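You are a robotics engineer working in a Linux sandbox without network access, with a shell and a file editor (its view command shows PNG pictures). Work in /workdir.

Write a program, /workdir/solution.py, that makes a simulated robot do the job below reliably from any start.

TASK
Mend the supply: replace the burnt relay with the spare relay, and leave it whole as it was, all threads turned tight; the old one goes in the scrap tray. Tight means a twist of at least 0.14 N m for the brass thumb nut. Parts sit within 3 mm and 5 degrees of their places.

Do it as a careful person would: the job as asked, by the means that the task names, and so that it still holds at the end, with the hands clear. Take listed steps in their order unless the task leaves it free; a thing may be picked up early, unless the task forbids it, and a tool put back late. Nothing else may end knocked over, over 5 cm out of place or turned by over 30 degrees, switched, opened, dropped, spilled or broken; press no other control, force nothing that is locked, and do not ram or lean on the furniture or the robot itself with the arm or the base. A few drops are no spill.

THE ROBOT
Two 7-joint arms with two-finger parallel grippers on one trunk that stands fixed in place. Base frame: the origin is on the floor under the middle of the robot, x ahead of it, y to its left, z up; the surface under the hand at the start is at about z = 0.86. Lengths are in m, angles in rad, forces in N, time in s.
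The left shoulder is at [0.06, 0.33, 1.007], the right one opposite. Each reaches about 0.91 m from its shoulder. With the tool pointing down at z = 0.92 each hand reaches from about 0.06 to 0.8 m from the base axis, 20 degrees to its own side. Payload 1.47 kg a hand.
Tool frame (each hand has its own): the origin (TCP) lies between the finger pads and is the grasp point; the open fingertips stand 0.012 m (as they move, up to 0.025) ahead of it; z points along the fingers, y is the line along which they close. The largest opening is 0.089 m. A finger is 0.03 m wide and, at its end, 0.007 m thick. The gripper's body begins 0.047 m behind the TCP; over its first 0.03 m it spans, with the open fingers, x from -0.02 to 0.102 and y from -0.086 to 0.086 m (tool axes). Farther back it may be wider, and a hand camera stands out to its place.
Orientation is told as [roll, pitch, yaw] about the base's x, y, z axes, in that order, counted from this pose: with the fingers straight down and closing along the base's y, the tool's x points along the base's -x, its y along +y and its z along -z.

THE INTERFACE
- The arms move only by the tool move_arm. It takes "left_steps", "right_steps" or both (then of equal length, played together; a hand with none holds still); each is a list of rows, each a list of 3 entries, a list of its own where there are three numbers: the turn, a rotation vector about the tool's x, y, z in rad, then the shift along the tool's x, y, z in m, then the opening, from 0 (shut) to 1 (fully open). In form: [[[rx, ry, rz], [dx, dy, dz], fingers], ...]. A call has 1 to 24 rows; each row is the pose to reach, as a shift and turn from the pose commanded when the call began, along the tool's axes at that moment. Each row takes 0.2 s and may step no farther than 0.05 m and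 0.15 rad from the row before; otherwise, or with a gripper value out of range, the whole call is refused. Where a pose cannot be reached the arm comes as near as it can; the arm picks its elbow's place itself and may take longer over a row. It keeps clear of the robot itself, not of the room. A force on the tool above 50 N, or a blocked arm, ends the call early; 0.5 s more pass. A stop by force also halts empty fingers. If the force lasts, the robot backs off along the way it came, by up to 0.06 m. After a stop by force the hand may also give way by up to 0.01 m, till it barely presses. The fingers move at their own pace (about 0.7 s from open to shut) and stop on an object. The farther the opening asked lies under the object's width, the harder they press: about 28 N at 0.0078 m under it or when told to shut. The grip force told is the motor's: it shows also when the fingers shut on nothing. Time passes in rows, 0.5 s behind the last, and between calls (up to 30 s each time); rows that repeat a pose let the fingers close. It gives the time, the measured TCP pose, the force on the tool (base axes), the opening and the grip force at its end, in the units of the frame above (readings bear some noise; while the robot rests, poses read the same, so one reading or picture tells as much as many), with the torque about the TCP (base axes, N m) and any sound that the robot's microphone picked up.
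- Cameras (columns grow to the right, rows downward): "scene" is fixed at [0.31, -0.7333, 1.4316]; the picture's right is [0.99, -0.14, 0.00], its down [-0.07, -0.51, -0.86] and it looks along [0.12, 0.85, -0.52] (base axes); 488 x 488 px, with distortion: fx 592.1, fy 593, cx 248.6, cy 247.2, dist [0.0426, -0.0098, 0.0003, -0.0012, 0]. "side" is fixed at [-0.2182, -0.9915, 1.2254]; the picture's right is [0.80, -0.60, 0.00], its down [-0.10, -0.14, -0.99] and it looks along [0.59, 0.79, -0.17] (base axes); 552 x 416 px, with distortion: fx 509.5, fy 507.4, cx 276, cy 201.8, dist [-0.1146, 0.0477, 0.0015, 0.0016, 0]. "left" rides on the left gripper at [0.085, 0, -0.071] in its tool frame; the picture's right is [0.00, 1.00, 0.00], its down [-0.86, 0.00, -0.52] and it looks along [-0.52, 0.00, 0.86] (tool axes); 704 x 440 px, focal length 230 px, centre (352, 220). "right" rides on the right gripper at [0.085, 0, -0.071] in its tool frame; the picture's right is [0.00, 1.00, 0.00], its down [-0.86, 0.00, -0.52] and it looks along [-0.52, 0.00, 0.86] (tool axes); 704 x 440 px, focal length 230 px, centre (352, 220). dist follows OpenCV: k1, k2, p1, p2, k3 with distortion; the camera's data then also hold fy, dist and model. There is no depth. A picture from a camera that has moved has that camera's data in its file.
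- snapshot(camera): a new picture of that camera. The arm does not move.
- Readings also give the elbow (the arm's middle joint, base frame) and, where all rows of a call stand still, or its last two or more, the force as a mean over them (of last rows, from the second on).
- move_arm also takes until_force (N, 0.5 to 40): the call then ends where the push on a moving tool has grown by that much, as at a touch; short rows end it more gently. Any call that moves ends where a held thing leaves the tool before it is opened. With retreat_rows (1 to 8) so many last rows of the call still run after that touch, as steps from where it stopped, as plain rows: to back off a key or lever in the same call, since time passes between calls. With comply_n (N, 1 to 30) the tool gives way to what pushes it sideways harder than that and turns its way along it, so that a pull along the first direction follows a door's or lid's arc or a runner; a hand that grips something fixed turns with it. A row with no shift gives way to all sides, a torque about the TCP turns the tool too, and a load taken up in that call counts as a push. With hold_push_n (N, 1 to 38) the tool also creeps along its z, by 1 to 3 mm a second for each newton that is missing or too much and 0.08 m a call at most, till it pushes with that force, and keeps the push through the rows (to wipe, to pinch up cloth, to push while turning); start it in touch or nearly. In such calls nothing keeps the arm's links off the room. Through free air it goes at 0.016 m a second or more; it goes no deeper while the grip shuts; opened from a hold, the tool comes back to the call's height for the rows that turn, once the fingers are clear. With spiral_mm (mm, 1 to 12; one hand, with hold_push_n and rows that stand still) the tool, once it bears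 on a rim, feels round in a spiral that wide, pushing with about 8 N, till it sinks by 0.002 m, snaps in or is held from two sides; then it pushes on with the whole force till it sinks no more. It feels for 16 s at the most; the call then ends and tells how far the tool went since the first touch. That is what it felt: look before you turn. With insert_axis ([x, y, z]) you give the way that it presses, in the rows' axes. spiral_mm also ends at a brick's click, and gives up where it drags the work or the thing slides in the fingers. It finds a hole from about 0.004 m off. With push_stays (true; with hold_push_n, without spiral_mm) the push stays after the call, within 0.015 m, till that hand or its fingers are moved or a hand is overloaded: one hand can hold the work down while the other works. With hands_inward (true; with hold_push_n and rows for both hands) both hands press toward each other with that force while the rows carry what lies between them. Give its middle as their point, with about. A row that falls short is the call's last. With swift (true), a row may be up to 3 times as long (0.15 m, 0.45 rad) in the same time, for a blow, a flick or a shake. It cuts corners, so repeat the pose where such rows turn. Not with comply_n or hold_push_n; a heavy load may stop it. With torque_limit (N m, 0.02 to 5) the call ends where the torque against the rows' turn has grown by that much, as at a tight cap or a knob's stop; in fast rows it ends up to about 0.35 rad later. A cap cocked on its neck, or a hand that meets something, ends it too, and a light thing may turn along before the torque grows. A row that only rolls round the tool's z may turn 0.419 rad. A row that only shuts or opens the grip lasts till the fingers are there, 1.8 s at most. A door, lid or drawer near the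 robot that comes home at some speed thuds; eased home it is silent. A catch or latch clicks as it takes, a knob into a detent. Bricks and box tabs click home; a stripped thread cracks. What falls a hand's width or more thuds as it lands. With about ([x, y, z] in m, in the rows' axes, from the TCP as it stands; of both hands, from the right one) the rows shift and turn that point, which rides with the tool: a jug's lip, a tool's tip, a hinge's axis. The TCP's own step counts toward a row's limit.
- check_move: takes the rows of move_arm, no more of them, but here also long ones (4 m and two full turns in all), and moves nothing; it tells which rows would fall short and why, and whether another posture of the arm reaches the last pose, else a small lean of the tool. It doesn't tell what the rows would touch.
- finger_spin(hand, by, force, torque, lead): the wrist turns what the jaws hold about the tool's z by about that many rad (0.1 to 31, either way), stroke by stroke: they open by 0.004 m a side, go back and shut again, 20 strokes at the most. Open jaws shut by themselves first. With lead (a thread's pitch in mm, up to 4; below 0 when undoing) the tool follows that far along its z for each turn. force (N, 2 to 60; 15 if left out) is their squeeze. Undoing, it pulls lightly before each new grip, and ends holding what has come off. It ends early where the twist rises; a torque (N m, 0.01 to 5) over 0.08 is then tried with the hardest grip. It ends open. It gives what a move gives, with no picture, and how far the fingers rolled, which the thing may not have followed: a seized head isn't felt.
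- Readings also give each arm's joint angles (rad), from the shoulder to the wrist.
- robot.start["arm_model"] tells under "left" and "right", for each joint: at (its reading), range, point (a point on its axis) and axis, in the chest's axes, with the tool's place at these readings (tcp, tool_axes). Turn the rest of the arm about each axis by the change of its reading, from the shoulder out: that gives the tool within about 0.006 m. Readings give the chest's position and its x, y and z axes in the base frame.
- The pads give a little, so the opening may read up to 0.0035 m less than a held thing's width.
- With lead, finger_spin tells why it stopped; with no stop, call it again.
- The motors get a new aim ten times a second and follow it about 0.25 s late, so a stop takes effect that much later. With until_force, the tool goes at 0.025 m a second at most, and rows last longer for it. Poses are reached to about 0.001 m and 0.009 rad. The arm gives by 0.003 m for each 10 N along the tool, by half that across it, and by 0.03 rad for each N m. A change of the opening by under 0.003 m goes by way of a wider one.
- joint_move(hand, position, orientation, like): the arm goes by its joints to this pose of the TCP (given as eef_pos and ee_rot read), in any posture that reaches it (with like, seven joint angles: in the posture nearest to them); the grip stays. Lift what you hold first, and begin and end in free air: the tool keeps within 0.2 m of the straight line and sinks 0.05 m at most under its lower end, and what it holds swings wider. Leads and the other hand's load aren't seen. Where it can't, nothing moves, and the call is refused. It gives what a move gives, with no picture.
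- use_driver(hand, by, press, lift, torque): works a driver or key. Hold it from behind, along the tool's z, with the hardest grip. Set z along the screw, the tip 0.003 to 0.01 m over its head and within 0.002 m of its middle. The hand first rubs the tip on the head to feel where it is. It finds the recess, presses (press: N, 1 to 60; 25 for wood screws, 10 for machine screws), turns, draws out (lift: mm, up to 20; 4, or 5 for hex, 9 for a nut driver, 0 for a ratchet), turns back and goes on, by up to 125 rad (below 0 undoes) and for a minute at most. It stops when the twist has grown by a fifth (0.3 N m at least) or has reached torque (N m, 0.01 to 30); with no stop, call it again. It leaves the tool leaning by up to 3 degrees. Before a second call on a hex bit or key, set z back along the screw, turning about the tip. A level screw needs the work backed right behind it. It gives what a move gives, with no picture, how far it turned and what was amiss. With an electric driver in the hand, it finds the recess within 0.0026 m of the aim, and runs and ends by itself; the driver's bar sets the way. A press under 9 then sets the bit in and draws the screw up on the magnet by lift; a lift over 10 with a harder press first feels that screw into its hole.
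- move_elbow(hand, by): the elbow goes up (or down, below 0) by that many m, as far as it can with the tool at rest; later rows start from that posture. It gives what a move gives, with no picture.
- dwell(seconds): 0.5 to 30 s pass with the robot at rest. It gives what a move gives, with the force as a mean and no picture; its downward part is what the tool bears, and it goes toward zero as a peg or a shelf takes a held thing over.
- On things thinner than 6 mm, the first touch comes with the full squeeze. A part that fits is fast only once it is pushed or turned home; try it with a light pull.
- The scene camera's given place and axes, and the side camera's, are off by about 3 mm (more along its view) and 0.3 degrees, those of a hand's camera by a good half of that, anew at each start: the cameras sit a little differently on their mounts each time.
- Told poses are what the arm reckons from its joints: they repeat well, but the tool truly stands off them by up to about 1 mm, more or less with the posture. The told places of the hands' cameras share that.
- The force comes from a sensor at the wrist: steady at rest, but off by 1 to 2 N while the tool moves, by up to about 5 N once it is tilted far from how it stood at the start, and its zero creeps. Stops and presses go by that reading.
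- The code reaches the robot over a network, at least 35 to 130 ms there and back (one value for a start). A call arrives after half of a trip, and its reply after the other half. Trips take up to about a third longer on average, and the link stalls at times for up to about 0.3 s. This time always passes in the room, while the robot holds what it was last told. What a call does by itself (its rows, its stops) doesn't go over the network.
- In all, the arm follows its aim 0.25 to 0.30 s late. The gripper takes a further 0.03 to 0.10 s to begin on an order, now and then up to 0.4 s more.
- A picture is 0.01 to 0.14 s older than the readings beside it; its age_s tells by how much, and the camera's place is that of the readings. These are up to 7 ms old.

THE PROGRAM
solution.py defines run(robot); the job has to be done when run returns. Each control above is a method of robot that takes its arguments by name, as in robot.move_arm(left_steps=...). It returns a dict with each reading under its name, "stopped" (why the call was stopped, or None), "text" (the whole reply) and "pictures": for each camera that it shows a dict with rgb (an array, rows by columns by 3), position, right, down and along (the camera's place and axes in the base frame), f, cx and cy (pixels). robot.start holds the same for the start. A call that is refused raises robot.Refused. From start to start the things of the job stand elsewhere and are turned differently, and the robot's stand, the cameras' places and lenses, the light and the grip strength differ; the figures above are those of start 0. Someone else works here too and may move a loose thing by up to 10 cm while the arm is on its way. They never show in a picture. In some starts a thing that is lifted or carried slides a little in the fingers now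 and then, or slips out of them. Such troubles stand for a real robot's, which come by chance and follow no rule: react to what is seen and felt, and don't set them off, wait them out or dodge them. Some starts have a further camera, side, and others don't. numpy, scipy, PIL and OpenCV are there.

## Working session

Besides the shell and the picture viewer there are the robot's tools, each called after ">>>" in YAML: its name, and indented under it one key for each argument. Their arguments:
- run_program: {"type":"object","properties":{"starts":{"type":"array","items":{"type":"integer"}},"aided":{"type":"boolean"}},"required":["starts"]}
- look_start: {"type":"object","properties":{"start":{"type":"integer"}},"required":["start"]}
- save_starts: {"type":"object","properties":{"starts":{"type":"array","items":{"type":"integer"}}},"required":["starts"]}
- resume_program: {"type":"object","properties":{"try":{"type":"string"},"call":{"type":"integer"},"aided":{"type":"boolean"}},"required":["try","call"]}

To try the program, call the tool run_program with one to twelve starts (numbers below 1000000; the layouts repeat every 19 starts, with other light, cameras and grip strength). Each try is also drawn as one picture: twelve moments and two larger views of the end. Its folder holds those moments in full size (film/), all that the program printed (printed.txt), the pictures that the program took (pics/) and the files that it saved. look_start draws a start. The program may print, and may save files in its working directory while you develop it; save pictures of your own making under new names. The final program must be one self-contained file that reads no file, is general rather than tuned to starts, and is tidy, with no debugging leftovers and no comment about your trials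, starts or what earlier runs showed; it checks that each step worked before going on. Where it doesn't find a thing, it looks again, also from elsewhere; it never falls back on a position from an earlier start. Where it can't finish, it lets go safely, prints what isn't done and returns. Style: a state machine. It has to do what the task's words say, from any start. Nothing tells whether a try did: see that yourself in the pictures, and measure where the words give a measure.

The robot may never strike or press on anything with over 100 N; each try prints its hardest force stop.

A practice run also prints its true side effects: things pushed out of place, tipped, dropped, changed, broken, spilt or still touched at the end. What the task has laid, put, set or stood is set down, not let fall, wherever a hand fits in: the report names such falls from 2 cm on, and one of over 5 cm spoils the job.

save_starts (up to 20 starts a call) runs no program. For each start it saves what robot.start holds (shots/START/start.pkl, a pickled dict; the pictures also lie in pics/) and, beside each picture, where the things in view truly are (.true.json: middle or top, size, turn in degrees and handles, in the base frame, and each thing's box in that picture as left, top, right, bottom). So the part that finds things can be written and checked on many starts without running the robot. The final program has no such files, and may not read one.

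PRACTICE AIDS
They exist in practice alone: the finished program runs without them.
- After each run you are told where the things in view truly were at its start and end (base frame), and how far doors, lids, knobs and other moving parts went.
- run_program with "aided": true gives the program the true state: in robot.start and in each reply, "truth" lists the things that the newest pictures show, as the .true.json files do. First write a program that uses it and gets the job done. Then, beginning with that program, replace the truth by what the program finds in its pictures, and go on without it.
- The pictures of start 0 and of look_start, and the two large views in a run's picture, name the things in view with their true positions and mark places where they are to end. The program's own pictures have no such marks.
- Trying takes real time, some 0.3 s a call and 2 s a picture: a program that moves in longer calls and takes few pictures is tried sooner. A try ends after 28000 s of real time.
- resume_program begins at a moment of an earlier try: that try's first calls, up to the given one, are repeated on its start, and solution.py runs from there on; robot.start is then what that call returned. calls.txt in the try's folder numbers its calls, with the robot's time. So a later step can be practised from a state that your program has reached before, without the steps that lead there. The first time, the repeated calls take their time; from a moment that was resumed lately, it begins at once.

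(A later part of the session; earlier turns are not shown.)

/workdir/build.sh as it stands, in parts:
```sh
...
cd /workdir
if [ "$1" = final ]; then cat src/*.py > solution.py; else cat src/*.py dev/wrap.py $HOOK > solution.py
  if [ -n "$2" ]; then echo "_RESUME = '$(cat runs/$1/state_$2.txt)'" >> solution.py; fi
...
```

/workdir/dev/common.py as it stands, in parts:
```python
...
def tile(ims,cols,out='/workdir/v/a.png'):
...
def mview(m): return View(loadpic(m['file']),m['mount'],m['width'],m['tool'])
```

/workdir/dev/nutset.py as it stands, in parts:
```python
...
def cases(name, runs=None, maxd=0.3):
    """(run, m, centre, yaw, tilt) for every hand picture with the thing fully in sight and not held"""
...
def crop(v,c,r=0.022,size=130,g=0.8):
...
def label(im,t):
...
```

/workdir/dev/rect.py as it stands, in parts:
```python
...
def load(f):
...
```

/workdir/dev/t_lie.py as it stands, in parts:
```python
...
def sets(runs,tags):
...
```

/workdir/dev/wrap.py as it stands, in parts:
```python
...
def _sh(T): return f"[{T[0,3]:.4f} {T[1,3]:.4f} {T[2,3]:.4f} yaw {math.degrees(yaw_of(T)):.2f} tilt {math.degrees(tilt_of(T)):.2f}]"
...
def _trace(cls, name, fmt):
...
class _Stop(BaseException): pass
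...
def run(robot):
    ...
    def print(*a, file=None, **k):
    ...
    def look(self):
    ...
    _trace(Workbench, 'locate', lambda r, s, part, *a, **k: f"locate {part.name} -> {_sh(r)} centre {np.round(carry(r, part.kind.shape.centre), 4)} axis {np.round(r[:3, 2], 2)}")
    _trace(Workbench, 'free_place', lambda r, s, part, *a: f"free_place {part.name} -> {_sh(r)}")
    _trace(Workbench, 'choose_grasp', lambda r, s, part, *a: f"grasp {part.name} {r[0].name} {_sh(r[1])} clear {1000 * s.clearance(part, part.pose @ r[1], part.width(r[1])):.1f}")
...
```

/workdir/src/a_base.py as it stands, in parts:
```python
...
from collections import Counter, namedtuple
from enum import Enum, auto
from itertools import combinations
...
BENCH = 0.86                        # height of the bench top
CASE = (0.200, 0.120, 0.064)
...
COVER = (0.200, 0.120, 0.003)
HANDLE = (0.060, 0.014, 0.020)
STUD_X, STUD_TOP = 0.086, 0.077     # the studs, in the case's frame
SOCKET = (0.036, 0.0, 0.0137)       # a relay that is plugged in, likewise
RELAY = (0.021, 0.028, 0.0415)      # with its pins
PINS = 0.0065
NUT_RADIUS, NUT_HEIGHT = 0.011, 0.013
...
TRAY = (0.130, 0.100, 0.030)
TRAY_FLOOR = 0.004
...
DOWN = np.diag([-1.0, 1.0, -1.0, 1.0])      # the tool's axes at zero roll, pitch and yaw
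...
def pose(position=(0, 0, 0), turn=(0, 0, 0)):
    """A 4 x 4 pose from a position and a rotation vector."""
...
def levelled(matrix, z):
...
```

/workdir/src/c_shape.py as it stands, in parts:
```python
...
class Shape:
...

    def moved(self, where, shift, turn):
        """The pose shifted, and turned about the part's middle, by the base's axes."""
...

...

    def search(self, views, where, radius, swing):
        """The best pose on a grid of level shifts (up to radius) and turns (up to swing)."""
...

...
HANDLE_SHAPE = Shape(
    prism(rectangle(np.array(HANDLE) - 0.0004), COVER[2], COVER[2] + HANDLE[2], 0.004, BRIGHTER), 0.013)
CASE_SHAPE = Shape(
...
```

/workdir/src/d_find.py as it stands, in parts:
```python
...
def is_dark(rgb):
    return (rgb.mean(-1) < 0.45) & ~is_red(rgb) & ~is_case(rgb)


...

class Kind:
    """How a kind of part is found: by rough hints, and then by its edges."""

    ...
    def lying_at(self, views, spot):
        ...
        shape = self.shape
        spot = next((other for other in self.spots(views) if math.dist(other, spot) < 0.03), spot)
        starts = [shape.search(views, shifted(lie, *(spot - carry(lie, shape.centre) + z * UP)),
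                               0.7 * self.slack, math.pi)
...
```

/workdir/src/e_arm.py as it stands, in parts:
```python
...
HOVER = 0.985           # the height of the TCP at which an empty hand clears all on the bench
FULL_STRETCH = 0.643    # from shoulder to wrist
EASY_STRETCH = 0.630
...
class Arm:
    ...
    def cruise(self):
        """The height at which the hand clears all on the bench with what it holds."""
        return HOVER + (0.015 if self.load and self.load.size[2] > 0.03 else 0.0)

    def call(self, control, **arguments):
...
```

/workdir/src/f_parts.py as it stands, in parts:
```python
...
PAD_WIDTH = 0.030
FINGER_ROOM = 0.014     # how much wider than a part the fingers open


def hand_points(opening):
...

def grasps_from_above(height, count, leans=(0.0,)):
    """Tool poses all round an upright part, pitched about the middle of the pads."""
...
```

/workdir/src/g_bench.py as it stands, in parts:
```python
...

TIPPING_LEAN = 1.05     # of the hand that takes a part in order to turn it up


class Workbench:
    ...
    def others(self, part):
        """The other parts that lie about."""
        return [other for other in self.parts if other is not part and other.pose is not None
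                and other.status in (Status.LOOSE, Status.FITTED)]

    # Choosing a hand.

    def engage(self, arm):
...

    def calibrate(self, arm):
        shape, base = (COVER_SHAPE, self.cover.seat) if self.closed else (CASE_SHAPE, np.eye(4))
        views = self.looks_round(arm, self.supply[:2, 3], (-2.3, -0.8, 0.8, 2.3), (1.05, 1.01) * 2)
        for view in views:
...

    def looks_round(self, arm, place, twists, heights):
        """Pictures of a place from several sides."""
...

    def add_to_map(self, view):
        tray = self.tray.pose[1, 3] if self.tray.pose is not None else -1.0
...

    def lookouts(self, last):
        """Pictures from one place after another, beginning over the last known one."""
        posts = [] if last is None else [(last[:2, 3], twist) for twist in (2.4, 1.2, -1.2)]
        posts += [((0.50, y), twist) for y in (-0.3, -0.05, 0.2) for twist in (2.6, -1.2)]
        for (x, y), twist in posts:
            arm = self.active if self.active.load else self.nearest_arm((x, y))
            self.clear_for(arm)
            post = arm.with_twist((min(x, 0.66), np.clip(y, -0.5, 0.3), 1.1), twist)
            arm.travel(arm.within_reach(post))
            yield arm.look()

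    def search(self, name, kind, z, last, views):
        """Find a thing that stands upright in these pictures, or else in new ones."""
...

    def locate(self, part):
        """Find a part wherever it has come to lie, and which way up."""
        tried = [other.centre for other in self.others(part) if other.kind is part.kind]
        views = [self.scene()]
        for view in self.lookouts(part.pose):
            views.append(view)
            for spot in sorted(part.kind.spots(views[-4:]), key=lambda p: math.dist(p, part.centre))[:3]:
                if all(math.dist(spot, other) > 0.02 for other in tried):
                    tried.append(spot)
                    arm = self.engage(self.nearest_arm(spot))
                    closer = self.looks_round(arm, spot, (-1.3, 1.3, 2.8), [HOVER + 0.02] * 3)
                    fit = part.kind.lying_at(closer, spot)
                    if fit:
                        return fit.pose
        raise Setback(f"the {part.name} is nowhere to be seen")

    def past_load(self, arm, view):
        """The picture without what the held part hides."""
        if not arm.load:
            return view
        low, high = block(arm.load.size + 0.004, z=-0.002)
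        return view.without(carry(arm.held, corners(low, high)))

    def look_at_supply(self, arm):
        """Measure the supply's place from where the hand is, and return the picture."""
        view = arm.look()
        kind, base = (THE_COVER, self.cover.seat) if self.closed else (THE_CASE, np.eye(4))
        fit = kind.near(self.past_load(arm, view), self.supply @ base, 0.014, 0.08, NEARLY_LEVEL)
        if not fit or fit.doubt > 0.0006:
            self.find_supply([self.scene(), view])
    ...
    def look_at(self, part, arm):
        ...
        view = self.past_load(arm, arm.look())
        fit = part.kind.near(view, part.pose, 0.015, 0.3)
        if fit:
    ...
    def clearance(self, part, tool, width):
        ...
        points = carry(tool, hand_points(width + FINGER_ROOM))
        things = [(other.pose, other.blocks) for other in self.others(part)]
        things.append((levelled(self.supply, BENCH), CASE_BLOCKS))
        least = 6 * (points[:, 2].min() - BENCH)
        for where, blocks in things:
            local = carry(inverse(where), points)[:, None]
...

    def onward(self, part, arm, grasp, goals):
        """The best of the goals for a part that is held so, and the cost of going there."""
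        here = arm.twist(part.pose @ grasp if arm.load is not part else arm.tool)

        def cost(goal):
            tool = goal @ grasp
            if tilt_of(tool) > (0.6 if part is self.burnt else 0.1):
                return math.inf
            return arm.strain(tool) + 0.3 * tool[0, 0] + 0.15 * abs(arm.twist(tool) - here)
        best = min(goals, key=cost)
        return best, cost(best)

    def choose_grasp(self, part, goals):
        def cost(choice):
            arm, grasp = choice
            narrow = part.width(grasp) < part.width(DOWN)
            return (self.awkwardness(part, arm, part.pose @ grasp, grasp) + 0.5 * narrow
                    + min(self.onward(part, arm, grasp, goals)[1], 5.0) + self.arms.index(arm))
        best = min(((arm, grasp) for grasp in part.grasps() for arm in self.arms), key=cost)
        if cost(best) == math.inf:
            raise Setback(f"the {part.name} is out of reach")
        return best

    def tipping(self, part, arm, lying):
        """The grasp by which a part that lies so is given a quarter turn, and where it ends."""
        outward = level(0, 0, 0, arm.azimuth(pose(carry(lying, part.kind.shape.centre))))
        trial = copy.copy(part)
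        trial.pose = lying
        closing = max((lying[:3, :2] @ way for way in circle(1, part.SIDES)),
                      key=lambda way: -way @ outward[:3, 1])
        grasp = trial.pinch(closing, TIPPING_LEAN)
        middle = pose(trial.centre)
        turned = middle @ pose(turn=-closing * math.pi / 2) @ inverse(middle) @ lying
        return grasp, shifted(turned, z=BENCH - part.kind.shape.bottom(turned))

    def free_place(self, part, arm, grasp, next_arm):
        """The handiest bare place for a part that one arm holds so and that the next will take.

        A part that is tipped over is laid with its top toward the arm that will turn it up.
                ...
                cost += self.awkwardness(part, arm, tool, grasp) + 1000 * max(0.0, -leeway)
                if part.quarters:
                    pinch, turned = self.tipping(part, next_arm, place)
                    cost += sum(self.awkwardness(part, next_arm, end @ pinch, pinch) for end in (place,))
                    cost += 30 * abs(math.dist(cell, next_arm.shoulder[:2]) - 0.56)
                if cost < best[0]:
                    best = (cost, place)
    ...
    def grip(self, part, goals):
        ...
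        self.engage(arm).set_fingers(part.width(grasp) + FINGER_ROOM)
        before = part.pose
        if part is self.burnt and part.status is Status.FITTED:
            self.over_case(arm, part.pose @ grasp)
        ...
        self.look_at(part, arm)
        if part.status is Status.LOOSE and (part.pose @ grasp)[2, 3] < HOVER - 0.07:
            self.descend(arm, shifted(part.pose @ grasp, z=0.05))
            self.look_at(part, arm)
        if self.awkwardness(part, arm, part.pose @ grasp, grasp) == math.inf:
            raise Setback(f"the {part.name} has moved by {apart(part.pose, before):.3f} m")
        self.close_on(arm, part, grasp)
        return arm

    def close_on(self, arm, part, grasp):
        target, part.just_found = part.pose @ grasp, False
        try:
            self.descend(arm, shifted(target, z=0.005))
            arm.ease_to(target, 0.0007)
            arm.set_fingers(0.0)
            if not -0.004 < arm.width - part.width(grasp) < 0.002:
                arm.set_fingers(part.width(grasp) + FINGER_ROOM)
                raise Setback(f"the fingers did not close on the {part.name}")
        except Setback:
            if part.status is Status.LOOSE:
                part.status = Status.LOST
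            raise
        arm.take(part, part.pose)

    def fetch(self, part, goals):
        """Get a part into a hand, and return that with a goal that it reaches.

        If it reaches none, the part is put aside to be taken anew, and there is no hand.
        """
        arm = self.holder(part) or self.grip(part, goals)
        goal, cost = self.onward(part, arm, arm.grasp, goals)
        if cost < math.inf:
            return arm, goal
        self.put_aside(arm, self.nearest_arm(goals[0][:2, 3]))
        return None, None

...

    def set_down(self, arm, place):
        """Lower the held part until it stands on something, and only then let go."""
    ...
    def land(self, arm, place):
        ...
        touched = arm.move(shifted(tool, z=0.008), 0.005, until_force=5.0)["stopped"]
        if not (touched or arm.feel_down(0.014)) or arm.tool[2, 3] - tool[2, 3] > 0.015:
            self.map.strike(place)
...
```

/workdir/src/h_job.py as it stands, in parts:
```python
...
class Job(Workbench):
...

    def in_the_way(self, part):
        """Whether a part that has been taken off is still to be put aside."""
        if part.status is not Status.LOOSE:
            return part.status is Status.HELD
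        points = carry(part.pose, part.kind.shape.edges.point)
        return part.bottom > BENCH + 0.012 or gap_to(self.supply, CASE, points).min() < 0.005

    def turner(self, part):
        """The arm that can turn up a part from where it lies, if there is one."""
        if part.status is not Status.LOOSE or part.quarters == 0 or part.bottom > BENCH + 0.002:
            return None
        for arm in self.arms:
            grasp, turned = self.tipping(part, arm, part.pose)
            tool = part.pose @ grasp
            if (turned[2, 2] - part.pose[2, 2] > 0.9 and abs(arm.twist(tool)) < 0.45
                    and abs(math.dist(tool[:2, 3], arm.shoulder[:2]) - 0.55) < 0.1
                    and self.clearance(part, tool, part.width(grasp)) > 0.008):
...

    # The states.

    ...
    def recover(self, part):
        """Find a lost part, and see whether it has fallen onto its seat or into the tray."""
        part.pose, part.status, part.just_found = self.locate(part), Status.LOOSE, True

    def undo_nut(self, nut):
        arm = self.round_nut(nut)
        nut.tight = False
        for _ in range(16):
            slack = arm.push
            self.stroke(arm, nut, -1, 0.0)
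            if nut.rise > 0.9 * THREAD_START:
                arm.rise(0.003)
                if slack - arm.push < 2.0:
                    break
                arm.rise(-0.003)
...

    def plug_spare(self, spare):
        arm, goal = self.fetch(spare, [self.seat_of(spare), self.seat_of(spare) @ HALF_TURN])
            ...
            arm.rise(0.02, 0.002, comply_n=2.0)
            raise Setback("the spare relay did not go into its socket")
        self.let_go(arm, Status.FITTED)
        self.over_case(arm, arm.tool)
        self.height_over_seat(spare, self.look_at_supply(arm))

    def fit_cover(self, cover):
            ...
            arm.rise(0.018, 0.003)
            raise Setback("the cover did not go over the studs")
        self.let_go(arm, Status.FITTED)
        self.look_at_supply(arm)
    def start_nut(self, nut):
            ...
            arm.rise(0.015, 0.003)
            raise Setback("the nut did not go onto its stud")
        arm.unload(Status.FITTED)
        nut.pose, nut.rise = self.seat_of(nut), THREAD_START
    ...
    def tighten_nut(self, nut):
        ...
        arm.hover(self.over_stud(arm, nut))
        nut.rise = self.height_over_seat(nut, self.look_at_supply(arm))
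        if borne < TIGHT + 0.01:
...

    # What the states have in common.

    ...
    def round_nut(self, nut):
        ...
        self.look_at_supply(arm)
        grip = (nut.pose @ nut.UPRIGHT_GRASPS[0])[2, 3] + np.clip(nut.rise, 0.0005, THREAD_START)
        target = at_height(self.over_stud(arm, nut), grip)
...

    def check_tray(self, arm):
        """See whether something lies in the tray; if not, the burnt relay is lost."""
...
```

View /workdir/v/a.png

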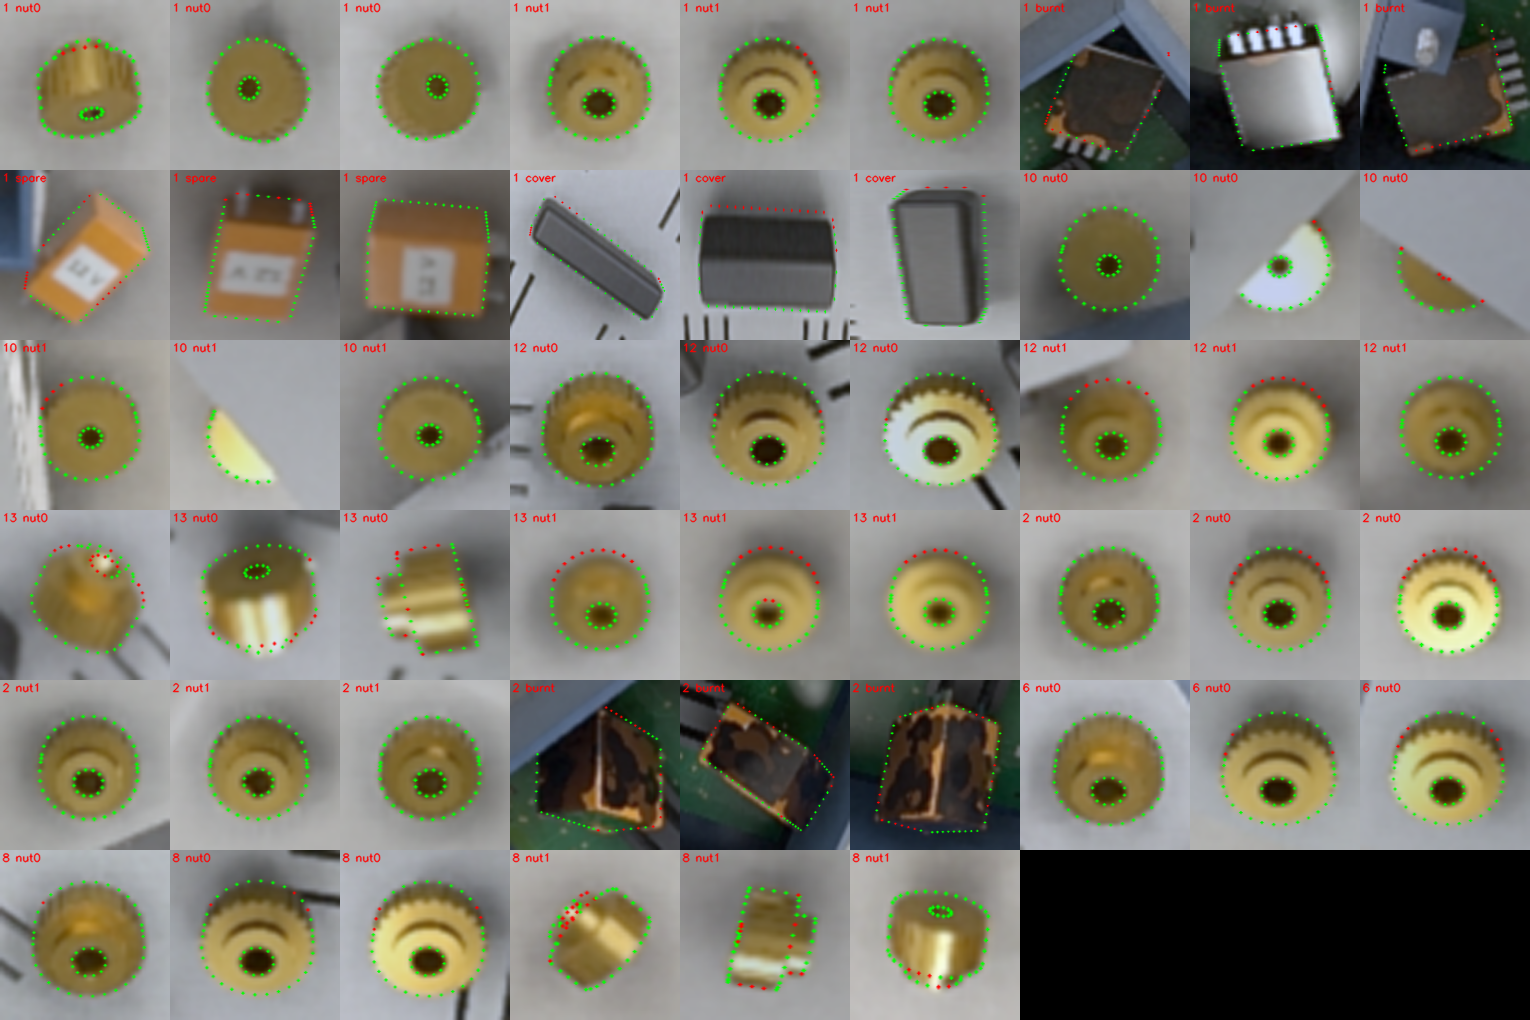

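```bash
cd /workdir && cat > /tmp/a.py <<'EOF'
exec(open('/workdir/dev/nutset.py').read())
cs=[c for c in cases('spare relay',['019','021'],0.24) if not c[1]['load']]
print(len(cs))
ims=[label(crop(mview(m),c,size=180,r=0.035),f"{run[1:3]}_{run[9:]} p{m['pic']} t{t} z{c[2]}") for run,m,c,y,t in cs[::max(1,len(cs)//24)]][:24]
tile(ims,8)
EOF
python3 /tmp/a.py
```

```text
67
```

View /workdir/v/a.png

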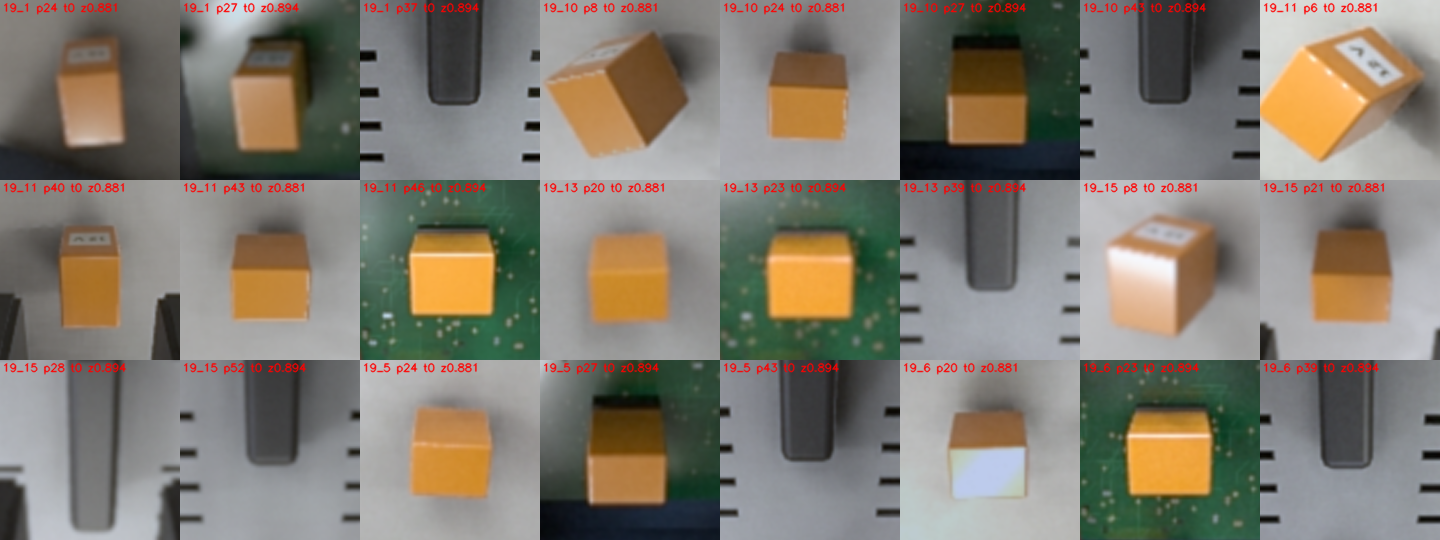

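```bash
cd /workdir && python3 - <<'EOF'
def sub(f,a,b,n=1):
    s=open(f).read(); assert s.count(a)>=1,(f,a); open(f,'w').write(s.replace(a,b) if n==0 else s.replace(a,b,n))
f='src/d_find.py'
sub(f,'''    return (rgb.mean(-1) < 0.45) & ~is_red(rgb) & ~is_case(rgb)
''','''    """Darker than what lies round it, and more than a thin line."""
    grey = rgb.mean(-1)
    return ndimage.binary_opening(grey < 0.75 * ndimage.grey_closing(grey, 21), iterations=2)
''')
sub(f,'''class Kind:
''','''def roughness(view, relay):
    """How uneven a relay's top looks, and how well it is seen.  The end with the pins is rough."""
    face = Grid((-0.007, -0.010), (0.0071, 0.0101), 0.001).points.reshape(-1, 2)
    points = carry(relay, np.column_stack([face, np.full(len(face), RELAY[2])]))
    pixels, sight = view.project(points), view.camera[:3, 3] - points.mean(0)
    facing = sight @ relay[:3, 2] / np.linalg.norm(sight)
    if facing < 0.25 or not view.sees(pixels).all() or view.hides(points).any():
        return 0.0, 0.0
    colours = sample(view.rgb, pixels)
    terms = np.column_stack([np.ones(len(face)), face, face ** 2, face.prod(1)])
    rest = colours - terms @ np.linalg.lstsq(terms, colours, rcond=None)[0]
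    return rest.std() / (colours.mean() + 0.1), facing


class Kind:
''')
sub('src/c_shape.py','''prism(rectangle(np.array(HANDLE) - 0.0004), COVER[2], COVER[2] + HANDLE[2], 0.004, BRIGHTER), 0.013)''','''prism(rectangle(np.array(HANDLE) - 0.001), 0.0045, 0.0223, 0.004, BRIGHTER), 0.013)''')
EOF
cat > /tmp/a.py <<'EOF'
exec(open('/workdir/dev/t_lie.py').read().split("if __name__")[0])
cs=[c for c in cases('spare relay',['019','021'],0.24) if not c[1]['load'] and c[1]['state'] not in('FIT_COVER','TIGHTEN_NUT','START_NUT','INSPECT')]
out=[]
for run,m,c,y,t in cs:
    v=mview(m); f=THE_SPARE.near(v,level(*c[:2],c[2]-0.0207,math.radians(y)),0.004,0.1)
    if f: out.append(roughness(v,f.pose)[0])
print('tops',len(out),np.round(np.percentile(out,[5,50,90,100]),3))
FLIP=pose((0,0,0.048),(math.pi,0,0))
for run,tag,c,drop,close in sets(['020'],['spa']):
    f=THE_SPARE.lying_at(close,np.array(c[0]))
    for P in (f.pose,f.pose@FLIP): print(np.round([roughness(v,P) for v in close+drop],3).tolist())
# handle hints and fits on covers
n=ok=0; errs=[]; sup=[]
for run,m,c,y,t in cases('supply cover',['019','021'],0.3)[::4]:
    if m['load'] or t: continue
    v=mview(m); z=c[2]-0.0115; P=level(*c[:2],z,math.radians(y))
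    h=THE_HANDLE.hints(v,z); d=min([math.dist(p[:2],c[:2]) for p in h]+[9]); n+=1; ok+=d<0.016
    f=THE_HANDLE.near(v,P,0.012,0.1); sup.append(f.support if f else 0)
print(n,ok,np.round(np.percentile(sup,[5,10,25,50]),2))
EOF
python3 /tmp/a.py
```

```text
tops 42 [0.004 0.008 0.017 0.031]
[[0.0, 0.0], [0.0, 0.0], [0.0, 0.0], [0.0, 0.0], [0.0, 0.0], [0.0, 0.0]]
[[0.0, 0.0], [0.114, 0.347], [0.0, 0.0], [0.0, 0.0], [0.092, 0.407], [0.0, 0.0]]
57 52 [0.88 0.92 0.98 1.  ]
```

```bash
cd /workdir && python3 - <<'EOF'
def sub(f,a,b,n=1):
    s=open(f).read(); assert s.count(a)>=1,(f,a); open(f,'w').write(s.replace(a,b) if n==0 else s.replace(a,b,n))
def between(f,a,b,new):
    s=open(f).read(); i=s.index(a); j=s.index(b,i); open(f,'w').write(s[:i]+new+s[j:])
f='src/c_shape.py'
sub(f,'''    def moved(self''','''    def settled(self, where):
        """A fitted pose without its small errors of tilt and height, if the part lies flat."""
        middle, (x, y, z) = carry(where, self.centre), where[:3, 2]
        if self.round:
            quarters = 2 * math.atan2(math.hypot(x, y), z) / math.pi
            where = level(0, 0, 0, math.atan2(-y, -x)) @ self.lie(quarters, 0.0)
        up = where[2, :3]
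        if np.linalg.norm(up - np.round(up)) * self.radius < 0.002:
            where = where @ pose(turn=np.cross(np.round(up), up))
        where = shifted(where, *(middle - carry(where, self.centre)))
        sunk = BENCH - self.bottom(where)
        return shifted(where, z=sunk) if abs(sunk) < 0.003 else where

    def moved(self''')
f='src/d_find.py'
between(f,'def roughness','class Kind:','''def pins_down(views, relay):
    """A relay's pose, turned end for end if need be: its top is plain, the other end rough."""
    face = Grid((-0.007, -0.010), (0.0071, 0.0101), 0.001).points.reshape(-1, 2)
    smooth = np.column_stack([np.ones(len(face)), face, face ** 2, face.prod(1)])

    def objection(where):
        total = float(SPARE_SHAPE.bottom(where) < BENCH - 0.003)
        top = carry(where, np.column_stack([face, np.full(len(face), RELAY[2])]))
        for view in views:
            pixels, sight = view.project(top), view.camera[:3, 3] - top.mean(0)
            facing = sight @ where[:3, 2] / np.linalg.norm(sight)
            if facing > 0.2 and view.sees(pixels).all() and not view.hides(top).any():
                colours = sample(view.rgb, pixels)
                rest = colours - smooth @ np.linalg.lstsq(smooth, colours, rcond=None)[0]
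                total += facing * (rest.std() / (colours.mean() + 0.1) - 0.05)
        return total

    return min(relay, relay @ pose((0, 0, PINS + RELAY[2]), (math.pi, 0, 0)), key=objection)


''')
sub(f,'''        spot = next((other for other in self.spots(views) if math.dist(other, spot) < 0.03), spot)
''','''        closer = [other for other in self.spots(views) if math.dist(other, spot) < 0.03]
        spot = min(closer, key=lambda other: math.dist(other, spot), default=spot)
''')
f='src/e_arm.py'
sub(f,'''        return HOVER + (0.015 if self.load and self.load.size[2] > 0.03 else 0.0)
''','''        hanging = self.tool[2, 3] - self.load.kind.shape.bottom(self.held) if self.load else 0.0
        return max(HOVER, HEADROOM + hanging)
''')
sub(f,'''FULL_STRETCH = ''','''HEADROOM = 0.953        # and the height at which what it carries does
FULL_STRETCH = ''')
f='src/f_parts.py'
s=open(f).read()
s=s[:s.index('def grasps_from_above')]+'''# How the hand may stand to a part: its lean, and its shift across the pads.
STANCES = ([(lean, 0.0) for lean in (0.0, -0.2, 0.2, -0.35, 0.35, -0.5, 0.5)]
           + [(0.0, -0.009), (0.0, 0.009)])


class Part:
    """A thing to be handled.  seat is its place in the supply's frame, where it has one."""

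    SIDES = 4           # from which it can be gripped
    GRIP = 0.0          # the height of the TCP in the part's frame when it is held squarely
    SEAT_PLAY = 0.002   # how high over its seat it may be, and still count as being there

    def __init__(self, name, kind, blocks, status, seat=None):
        self.name, self.kind, self.blocks, self.status, self.seat = name, kind, blocks, status, seat
        self.finder = kind      # for when it may lie any way up
        self.size = np.ptp(np.vstack(blocks), axis=0)
        self.pose = None
        self.just_found = False
        self.blocked = []       # the tool's poses that could not be reached at it

    @property
    def centre(self):
        return carry(self.pose, self.kind.shape.centre)

    @property
    def quarters(self):
        """By how many quarter turns it is tipped over."""
        return round(2 * math.acos(np.clip(self.pose[2, 2], -1, 1)) / math.pi)

    @property
    def bottom(self):
        return self.kind.shape.bottom(self.pose)

    def lying(self, where):
        """A copy at another pose, to plan with."""
        part = copy.copy(self)
        part.pose = where
        return part

    def width(self, grasp):
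        """Between the pads; the last block is the one that is gripped."""
        return np.ptp(self.blocks[-1], axis=0)[np.argmax(np.abs(grasp[:3, 1]))]

    def is_square(self, grasp):
        """Whether a grasp is good enough to fit the part with."""
        return grasp[2, 2] < -0.995 and math.dist(grasp[:3, 3], (0, 0, self.GRIP)) < 0.005

    def from_above(self, sides, stances):
        """Grasps all round the part's top, which lean about the middle of the pads."""
        pads = pose((0, 0, 0.012))
        return [level(0, 0, self.GRIP, 2 * math.pi * k / sides) @ DOWN
                @ pads @ pose((shift, 0, 0), (0, lean, 0)) @ inverse(pads)
                for lean, shift in stances for k in range(sides)]

    def pinch(self, closing, lean, shift=0.0):
        """A grasp on the part as it lies, with the lower corner of the pads just off the ground."""
        along = closing * closing[2] - UP
        along /= np.linalg.norm(along)
        tool = np.eye(4)
        tool[:3, :3] = np.column_stack([np.cross(closing, along), closing, along])
        tool = tool @ pose(turn=(0, lean, 0))
        across = tool[:3, 0] * (1 if tool[2, 0] >= 0 else -1)
        corner = self.centre - across * PAD_WIDTH * max(0.0, 0.5 - abs(lean) / 1.6)
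        corner[2] = max(self.centre[2] - 0.012, self.bottom + 0.002 + 0.02 * abs(closing[2]))
        tool[:3, 3] = corner + across * PAD_WIDTH / 2 - tool[:3, 2] * fingertip_lead(0.022)
        return inverse(self.pose) @ tool @ pose((shift, 0, 0))

    def pinches(self):
        closings = [self.pose[:3, :2] @ way for way in circle(1, self.SIDES)]
        closings += [self.pose[:3, 2], -self.pose[:3, 2]]
        return [self.pinch(closing, *stance)
                for closing in closings if abs(closing[2]) < 0.6 for stance in STANCES]

    def tipping(self, azimuth):
        """The grasp for a quarter turn away from an arm at this azimuth, and where the part ends."""
        rightward = np.append(heading(azimuth - math.pi / 2), 0.0)
        closing = max((self.pose[:3, :2] @ way for way in circle(1, self.SIDES)), key=rightward.dot)
        turned = pose(self.centre, -closing * math.pi / 2) @ shifted(self.pose, *-self.centre)
        return self.pinch(closing, TIPPING_LEAN), shifted(turned, z=BENCH - self.lying(turned).bottom)


class Cover(Part):
    GRIP = 0.030

    def __init__(self):
        super().__init__("cover", THE_COVER, [block(COVER), block(HANDLE, z=COVER[2])],
                         Status.FITTED, level(0, 0, CASE[2]))
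        self.finder = THE_HANDLE

    def grasps(self):
        return self.from_above(2, STANCES[:5])


class Relay(Part):
    GRIP = 0.047

    def __init__(self, name, kind, status):
        super().__init__(name, kind, [block(RELAY)], status, level(*SOCKET))

    def grasps(self):
        standing = self.from_above(4, STANCES) if self.quarters == 0 else []
        return standing + (self.pinches() if self.pose[2, 2] < 0.98 else [])


class Nut(Part):
    SIDES, GRIP, SEAT_PLAY = 8, 0.0275, 0.008

    def __init__(self, side):
        super().__init__("nut", A_NUT, [block((2 * NUT_RADIUS, 2 * NUT_RADIUS, NUT_HEIGHT))],
                         Status.FITTED, level(side * STUD_X, 0, CASE[2] + COVER[2]))
        self.rise = 0.0         # how far up its stud it is
        self.tight = True

    def grasps(self):
        if self.pose[2, 2] < 0.98:
            return self.pinches()
        return self.from_above(16, STANCES[:1] + STANCES[-2:]) + self.pinches()
'''
s=s.replace('''FINGER_ROOM = 0.014     # how much wider than a part the fingers open
''','''FINGER_ROOM = 0.014     # how much wider than a part the fingers open
TIPPING_LEAN = 1.1      # of the hand that takes a part in order to turn it up
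''')
open(f,'w').write(s)

f='src/g_bench.py'
sub(f,'''TIPPING_LEAN = 1.05     # of the hand that takes a part in order to turn it up

''','''ALL_ROUND = (-2.3, -0.8, 0.8, 2.3)      # the wrist's twists for looking from all sides

''')
sub(f,'''    # Choosing a hand.
''','''    def obstacles(self, part):
        """All else that stands about, each as a pose and its blocks."""
        things = [(other.pose, other.blocks) for other in self.others(part)]
        return things + [(levelled(self.supply, BENCH), CASE_BLOCKS)]

    # Choosing a hand.
''')
sub(f,'''        return [other for other in self.parts if other is not part and other.pose is not None
                and other.status in (Status.LOOSE, Status.FITTED)]''','''        return [other for other in self.parts if other.blocks is not part.blocks
                and other.pose is not None and other.status not in (Status.HELD, Status.LOST)]''')
sub(f,'''    def calibrate(self, arm):''','''    def looking_arm(self, place):
        """The arm at work if it is laden or gets over a point, and else the one that does."""
        arm = self.active
        if arm.load or arm.strain(arm.with_twist((*place[:2], HOVER), 0.0)) < math.inf:
            return arm
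        return self.nearest_arm(place)

    def calibrate(self, arm):''')
sub(f,"views = self.looks_round(arm, self.supply[:2, 3], (-2.3, -0.8, 0.8, 2.3), (1.05, 1.01) * 2)","views = self.looks_round(arm, self.supply[:2, 3], (1.05, 1.01) * 2)")
between(f,'    def looks_round','    def add_to_map','''    def looks_round(self, arm, place, heights, distance=0.0):
        """Pictures of a place from all sides, with the hand drawn back by a distance."""
        arm.set_fingers(0.035)
        views = []
        for twist, height in zip(sorted(ALL_ROUND, reverse=bool(arm.twist(arm.tool) > 0)), heights):
            post = arm.with_twist((*place[:2], height), twist) @ pose((distance, 0, 0))
            arm.travel(arm.within_reach(post))
            views.append(arm.look())
        return views

''')
between(f,'    def lookouts','    def search','''    def lookouts(self, last):
        """Pictures from one place after another, beginning over the last known one."""
        posts = [] if last is None else [(last[:2, 3], twist) for twist in (2.6, 1.3, 0, -1.3, -2.6)]
        posts += [((0.50, y), twist) for y in (-0.3, -0.05, 0.2) for twist in (2.6, 0.5, -1.6)]
        for (x, y), twist in posts:
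            place = (np.clip(x, 0.35, 0.66), np.clip(y, -0.5, 0.3))
            arm = self.looking_arm(place)
            self.clear_for(arm)
            arm.travel(arm.within_reach(arm.with_twist((*place, 1.1), twist)))
            yield arm.look()

''')
between(f,'    def locate','    def past_load','''    def locate(self, part):
        """Find a part wherever it has come to lie, in ever wider circles."""
        taken = [other.centre for other in self.others(part) if other not in (self.tray, self.cover)]
        tried, views = list(taken), [self.scene()]
        for view in self.lookouts(part.pose):
            views.append(view)
            spots = part.finder.spots(views[-6:])
            for spot in sorted(spots, key=lambda point: math.dist(point, part.centre))[:3]:
                near = math.dist(spot[:2], part.centre[:2]) < 0.02 + 0.05 * len(views)
                if near and all(math.dist(spot, other) > 0.015 for other in tried):
                    tried.append(spot)
                    where = self.examine(part, spot)
                    if where is not None and all(
                            math.dist(part.lying(where).centre, other) > 0.01 for other in taken):
                        return where
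        raise Setback(f"the {part.name} is nowhere to be seen")

    def examine(self, part, spot):
        """The pose of a part that lies about this point, any way up; None if it is not there."""
        arm = self.engage(self.looking_arm(spot))
        views = [view.among(self.obstacles(part))
                 for view in self.looks_round(arm, spot, [HOVER + 0.02] * 4, 0.02)]
        fit = part.finder.lying_at(views, spot)
        if fit is None:
            return None
        where = pins_down(views, fit.pose) if isinstance(part, Relay) else fit.pose
        return part.kind.shape.settled(where)

''')
sub(f,"fit = part.kind.near(view, part.pose, 0.015, 0.3)","fit = part.kind.near(view.among(self.obstacles(part)), part.pose, 0.015, 0.3)")
sub(f,'''        things = [(other.pose, other.blocks) for other in self.others(part)]
        things.append((levelled(self.supply, BENCH), CASE_BLOCKS))
        least = 6 * (points[:, 2].min() - BENCH)
        for where, blocks in things:''','''        least = 6 * (points[:, 2].min() - BENCH)
        for where, blocks in self.obstacles(part):''')
between(f,'    def onward','    def free_place','''    def onward(self, part, arm, grasp, goals):
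        """The best of the goals for a part that is held so, and the cost of going there."""
        here = arm.twist(part.pose @ grasp if arm.load is not part else arm.tool)

        def cost(goal):
            tool = goal @ grasp
            if not (tilt_of(tool) < 0.6 if part is self.burnt else part.is_square(grasp)):
                return math.inf
            return arm.strain(tool) + 0.3 * tool[0, 0] + 0.15 * abs(arm.twist(tool) - here)
        best = min(goals, key=cost)
        return best, cost(best)

    def choose_grasp(self, part, goals):
        def cost(choice):
            arm, grasp = choice
            tool = part.pose @ grasp
            total = self.awkwardness(part, arm, tool, grasp)
            total += min(self.onward(part, arm, grasp, goals)[1], 5.0)
            total += 0.5 * (part.width(grasp) != part.width(DOWN)) + abs(grasp[2, 1])
            total += 100 * abs((part.centre - tool[:3, 3]) @ tool[:3, 0])
            total += 20 * sum(np.allclose(tool, other, atol=0.1) for other in part.blocked)
            return total + (2 * (arm is not self.active) if part.just_found else self.arms.index(arm))
        best = min(((arm, grasp) for grasp in part.grasps() for arm in self.arms), key=cost)
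        if cost(best) == math.inf:
            raise Setback(f"the {part.name} is out of reach")
        return best

    def can_turn(self, part, arm):
        """Whether an arm can give a part a quarter turn toward upright from where it lies."""
        grasp, turned = part.tipping(arm.azimuth(pose(part.centre)))
        start, end = part.pose @ grasp, turned @ grasp
        return (part.bottom < BENCH + 0.002 and turned[2, 2] - part.pose[2, 2] > 0.9
                and abs(arm.twist(start)) < 0.45 and arm.stretch(start) > 0.25
                and arm.strain(end) < math.inf
                and all(self.clearance(part, tool, part.width(grasp)) > 0.008
                        for tool in (start, shifted(end, z=0.01))))

''')
sub(f,'''                if part.quarters:
                    pinch, turned = self.tipping(part, next_arm, place)
                    cost += sum(self.awkwardness(part, next_arm, end @ pinch, pinch) for end in (place,))
                    cost += 30 * abs(math.dist(cell, next_arm.shoulder[:2]) - 0.56)
''','''                if part.quarters and part is not self.burnt and cost < best[0]:
                    cost += 0 if self.can_turn(part.lying(place), next_arm) else 100
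''')
between(f,'        if part.status is Status.LOOSE and (part.pose','    def fetch','''        if part.status is Status.LOOSE and (part.pose @ grasp)[2, 3] < HOVER - 0.07:
            self.approach(arm, part, grasp, 0.05)
            self.look_at(part, arm)
        if arm.strain(part.pose @ grasp) == math.inf:
            raise Setback(f"the {part.name} has moved out of this hand's reach")
        self.close_on(arm, part, grasp)
        return arm

    def approach(self, arm, part, grasp, height):
        """Come down to this height over a grasp."""
        try:
            self.descend(arm, shifted(part.pose @ grasp, z=height))
        except Setback:
            part.blocked.append(part.pose @ grasp)
            self.give_up_grasp(arm, part)
            raise

    def close_on(self, arm, part, grasp):
        self.approach(arm, part, grasp, 0.005)
        arm.ease_to(part.pose @ grasp, 0.0007)
        arm.set_fingers(0.0)
        if not -0.004 < arm.width - part.width(grasp) < 0.002:
            arm.set_fingers(max(arm.width + 0.006, part.width(grasp) + FINGER_ROOM))
            self.give_up_grasp(arm, part)
            raise Setback(f"the fingers did not close on the {part.name}")
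        part.just_found, part.blocked = False, []
        arm.take(part, part.pose)

    def give_up_grasp(self, arm, part):
        if part.status is Status.LOOSE:
            part.status = Status.LOST
        arm.withdraw()

''')
sub(f,"        before = part.pose\n        if part is self.burnt","        if part is self.burnt")
sub(f,"arm.feel_down(0.014)) or","arm.feel_down(0.02)) or")
sub(f,'''    def set_down(self''','''    def start_afresh(self, arm, reason):
        """After a fit that failed, put the part aside to be examined and gripped anew."""
        part = arm.load
        self.put_aside(arm, arm)
        part.status = Status.LOST
        raise Setback(reason)

    def set_down(self''')

f='src/h_job.py'
between(f,'    def in_the_way','    # The states.','''    def in_the_way(self, part):
        """Whether a part that has been taken off is still to be put aside."""
        if part.status is not Status.LOOSE:
            return part.status is Status.HELD
        if self.closed and gap_to(self.cover_place, COVER, part.centre) < 0.045:
            return True
        points = carry(part.pose, part.kind.shape.corners)
        return part.bottom > BENCH + 0.012 or gap_to(self.supply, CASE, points).min() < 0.005

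    def turner(self, part):
        """The arm that can turn up a part from where it lies, if there is one."""
        if part.status is Status.LOOSE and part.quarters:
            return next((arm for arm in self.arms if self.can_turn(part, arm)), None)
        return None

''')
between(f,'''        part.pose, part.status, part.just_found = self.locate''','    def undo_nut','''        part.pose, part.status, part.just_found = self.locate(part), Status.LOOSE, True
        off = inverse(self.seat_of(part)) @ part.pose
        square = part in self.nuts or abs(wrap(yaw_of(off), math.pi)) < 0.05
        if (square and off[2, 2] > 0.98 and math.hypot(*off[:2, 3]) < 0.003
                and -0.004 < off[2, 3] < part.SEAT_PLAY):
            part.pose, part.status = self.seat_of(part), Status.FITTED
            if part in self.nuts:
                part.rise, part.tight = np.clip(off[2, 3], 0.0, THREAD_START), False
        elif part is self.burnt and self.in_tray(part):
            part.status = Status.SCRAPPED

''')
between(f,'''        grasp, turned = self.tipping(part, arm, part.pose)
        arm.set_fingers''','    def plug_spare','''        grasp, turned = part.tipping(arm.azimuth(pose(part.centre)))
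        arm.set_fingers(part.width(grasp) + FINGER_ROOM)
        arm.hover(part.pose @ grasp)
        self.close_on(arm, part, grasp)
        arm.rise(0.035)
        arm.move(shifted(turned @ arm.grasp, z=0.035))
        self.land(arm, turned)
        part.status = Status.LOST

''')
sub(f,'''            raise Setback("the spare relay did not go into its socket")
''','''            self.start_afresh(arm, "the spare relay did not go into its socket")
''')
sub(f,'''        self.height_over_seat(spare, self.look_at_supply(arm))
''','''        if self.height_over_seat(spare, self.look_at_supply(arm)) > 0.0025:
            spare.status = Status.LOST
            raise Setback("the spare relay is not seen to be home")
''')
sub(f,'''            raise Setback("the cover did not go over the studs")
''','''            self.start_afresh(arm, "the cover did not go over the studs")
''')
sub(f,'''            raise Setback("the nut did not go onto its stud")
''','''            self.start_afresh(arm, "the nut did not go onto its stud")
''')
sub(f,"grip = (nut.pose @ nut.UPRIGHT_GRASPS[0])[2, 3] + np.clip","grip = nut.pose[2, 3] + nut.GRIP + np.clip")
between(f,'''        nut.rise = self.height_over_seat(nut''','    # What the states have','''        height = min(nut.rise, self.height_over_seat(nut, self.look_at_supply(arm)))
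        if height > 0.0025 or borne < TIGHT + 0.01:
            raise Setback(f"the nut bears {borne:.2f} N m, {1000 * height:.1f} mm over its seat")
        print(f"A nut is on its seat and bears a twist of {borne:.2f} N m.")
        nut.tight = True

    def inspect(self, _):
        """See that the burnt relay is still in the tray."""
        arm = self.engage(self.looking_arm(self.tray.pose[:2, 3]))
        arm.hover(arm.with_twist(self.tray.pose[:3, 3], np.sign(arm.shoulder[1]) * END_TWIST))
        self.look_at(self.tray, arm)
        self.check_tray(arm)
        self.inspected = True

    def finish(self):
        """Put down what is held, take the hands away, and tell what is not done."""
        for arm in self.arms:
            with suppress(Setback):
                if arm.load:
                    self.put_aside(arm, arm)
        for arm in sorted(self.arms, key=lambda arm: arm is not self.active):
            with suppress(Setback):
                if arm.load:
                    arm.feel_down(arm.tool[2, 3] - BENCH)
                    arm.unload(Status.LOST)
                arm.set_fingers(max(arm.opening, arm.width + 0.006))
                arm.park()
        steps = {"the burnt relay is not in the scrap tray": self.burnt.status is Status.SCRAPPED,
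                 "the spare relay is not plugged in": self.spare.status is Status.FITTED,
                 "the cover is not on": self.closed,
                 "a thumb nut is not tight": all(nut.tight for nut in self.nuts)}
        undone = [words for words, done in steps.items() if not done]
        print(f"Not done: {'; '.join(undone)}." if undone else "The supply is mended.")

''')
sub(f,'''    def check_tray(self''','''    def in_tray(self, part):
        inside = gap_to(self.tray.pose, np.subtract(TRAY, 0.02), part.centre) == 0
        return inside and part.bottom < BENCH + TRAY_FLOOR + 0.004

    def check_tray(self''')
sub('src/a_base.py','from enum import','from contextlib import suppress\nfrom enum import')
sub('dev/wrap.py',"    _trace(Workbench, 'free_place'","    _trace(Workbench, 'examine', lambda r, s, part, spot: f\"examine {part.name} {np.round(spot, 3)} -> \" + ('NONE' if r is None else _sh(r)))\n    _trace(Kind, 'lying_at', lambda r, s, *a: 'lying_at ' + ('NONE' if r is None else f's={r.support:.2f} n={r.seen:.0f}'))\n    _trace(Workbench, 'free_place'")
EOF
./build.sh; cat dev/t_plan.py
```

```text
2092 solution.py
import glob,sys,time,traceback
for _f in sorted(glob.glob('/workdir/src/*.py')): exec(compile(open(_f).read(),_f,'exec'))
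sys.path.insert(0,'/workdir/dev')
from truth import *
def sh(T): return f"({T[0,3]:.3f},{T[1,3]:.3f},{math.degrees(yaw_of(T)):.0f})"
class R: pass
for s in map(int,sys.argv[1:]):
    r=R(); r.start=start(s); j=Job(r); t0=time.time()
    try:
        j.find_supply(j.first_views)
        for p in (j.tray,j.spare): j.find_standing(p,j.first_views)
        for v in j.first_views: j.add_to_map(v)
        t1=time.time()
        arm,g=j.choose_grasp(j.cover,[j.cover.pose]); j.cover_place=j.free_place(j.cover,arm,g,arm)
        o=f"{s} sup {sh(j.supply)} cover {arm.name[0]} {sh(j.cover_place)}"
        for n in j.nuts:
            a=j.nearest_arm(n.pose[:2,3]); n.status=Status.HELD; st=a.strain(a.with_twist(n.pose[:3,3],0)); n.pose=a.with_twist(n.pose[:3,3],2.6)@DOWN; n.pose=j.free_place(n,a,n.UPRIGHT_GRASPS[0],a); n.status=Status.LOOSE; o+=f" nut {a.name[0]}{st:.1f} {sh(n.pose)}"
        j.cover.status=Status.LOOSE; j.cover.pose=j.cover_place
        if abs(wrap(yaw_of(j.supply)-truth(s)['supply cover'][0]['yaw']))>1: j.supply=j.supply@HALF_TURN
        j.place_supply(j.supply)
        G=j.places_in_tray(j.burnt); a,g=j.choose_grasp(j.burnt,G); ok=j.onward(j.burnt,a,g,G)[1]; o+=f" | burnt {a.name[0]} {math.degrees(yaw_of(g)):.0f}/{tilt_of(g):.2f} {ok:.1f} cl {j.clearance(j.burnt,j.burnt.pose@g,j.burnt.width(g)):.3f}"
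        j.burnt.status=Status.HELD
        if ok==math.inf: o+=' via '+sh(j.free_place(j.burnt,a,g,j.nearest_arm(G[0][:2,3])))
        seat=j.seat_of(j.spare); G=[seat,seat@HALF_TURN]; a,g=j.choose_grasp(j.spare,G); ok=j.onward(j.spare,a,g,G)[1]; o+=f" | spare {a.name[0]} {math.degrees(yaw_of(g)):.0f}/{tilt_of(g):.2f} {ok:.1f} cl {j.clearance(j.spare,j.spare.pose@g,j.spare.width(g)):.3f}"
        if ok==math.inf: o+=' via '+sh(j.free_place(j.spare,a,g,j.nearest_arm(G[0][:2,3])))
        print(o,f"{t1-t0:.0f}s {time.time()-t1:.0f}s",flush=True)
    except Exception as e: print(s,'EXC',repr(e),traceback.format_exc()[-400:])
```

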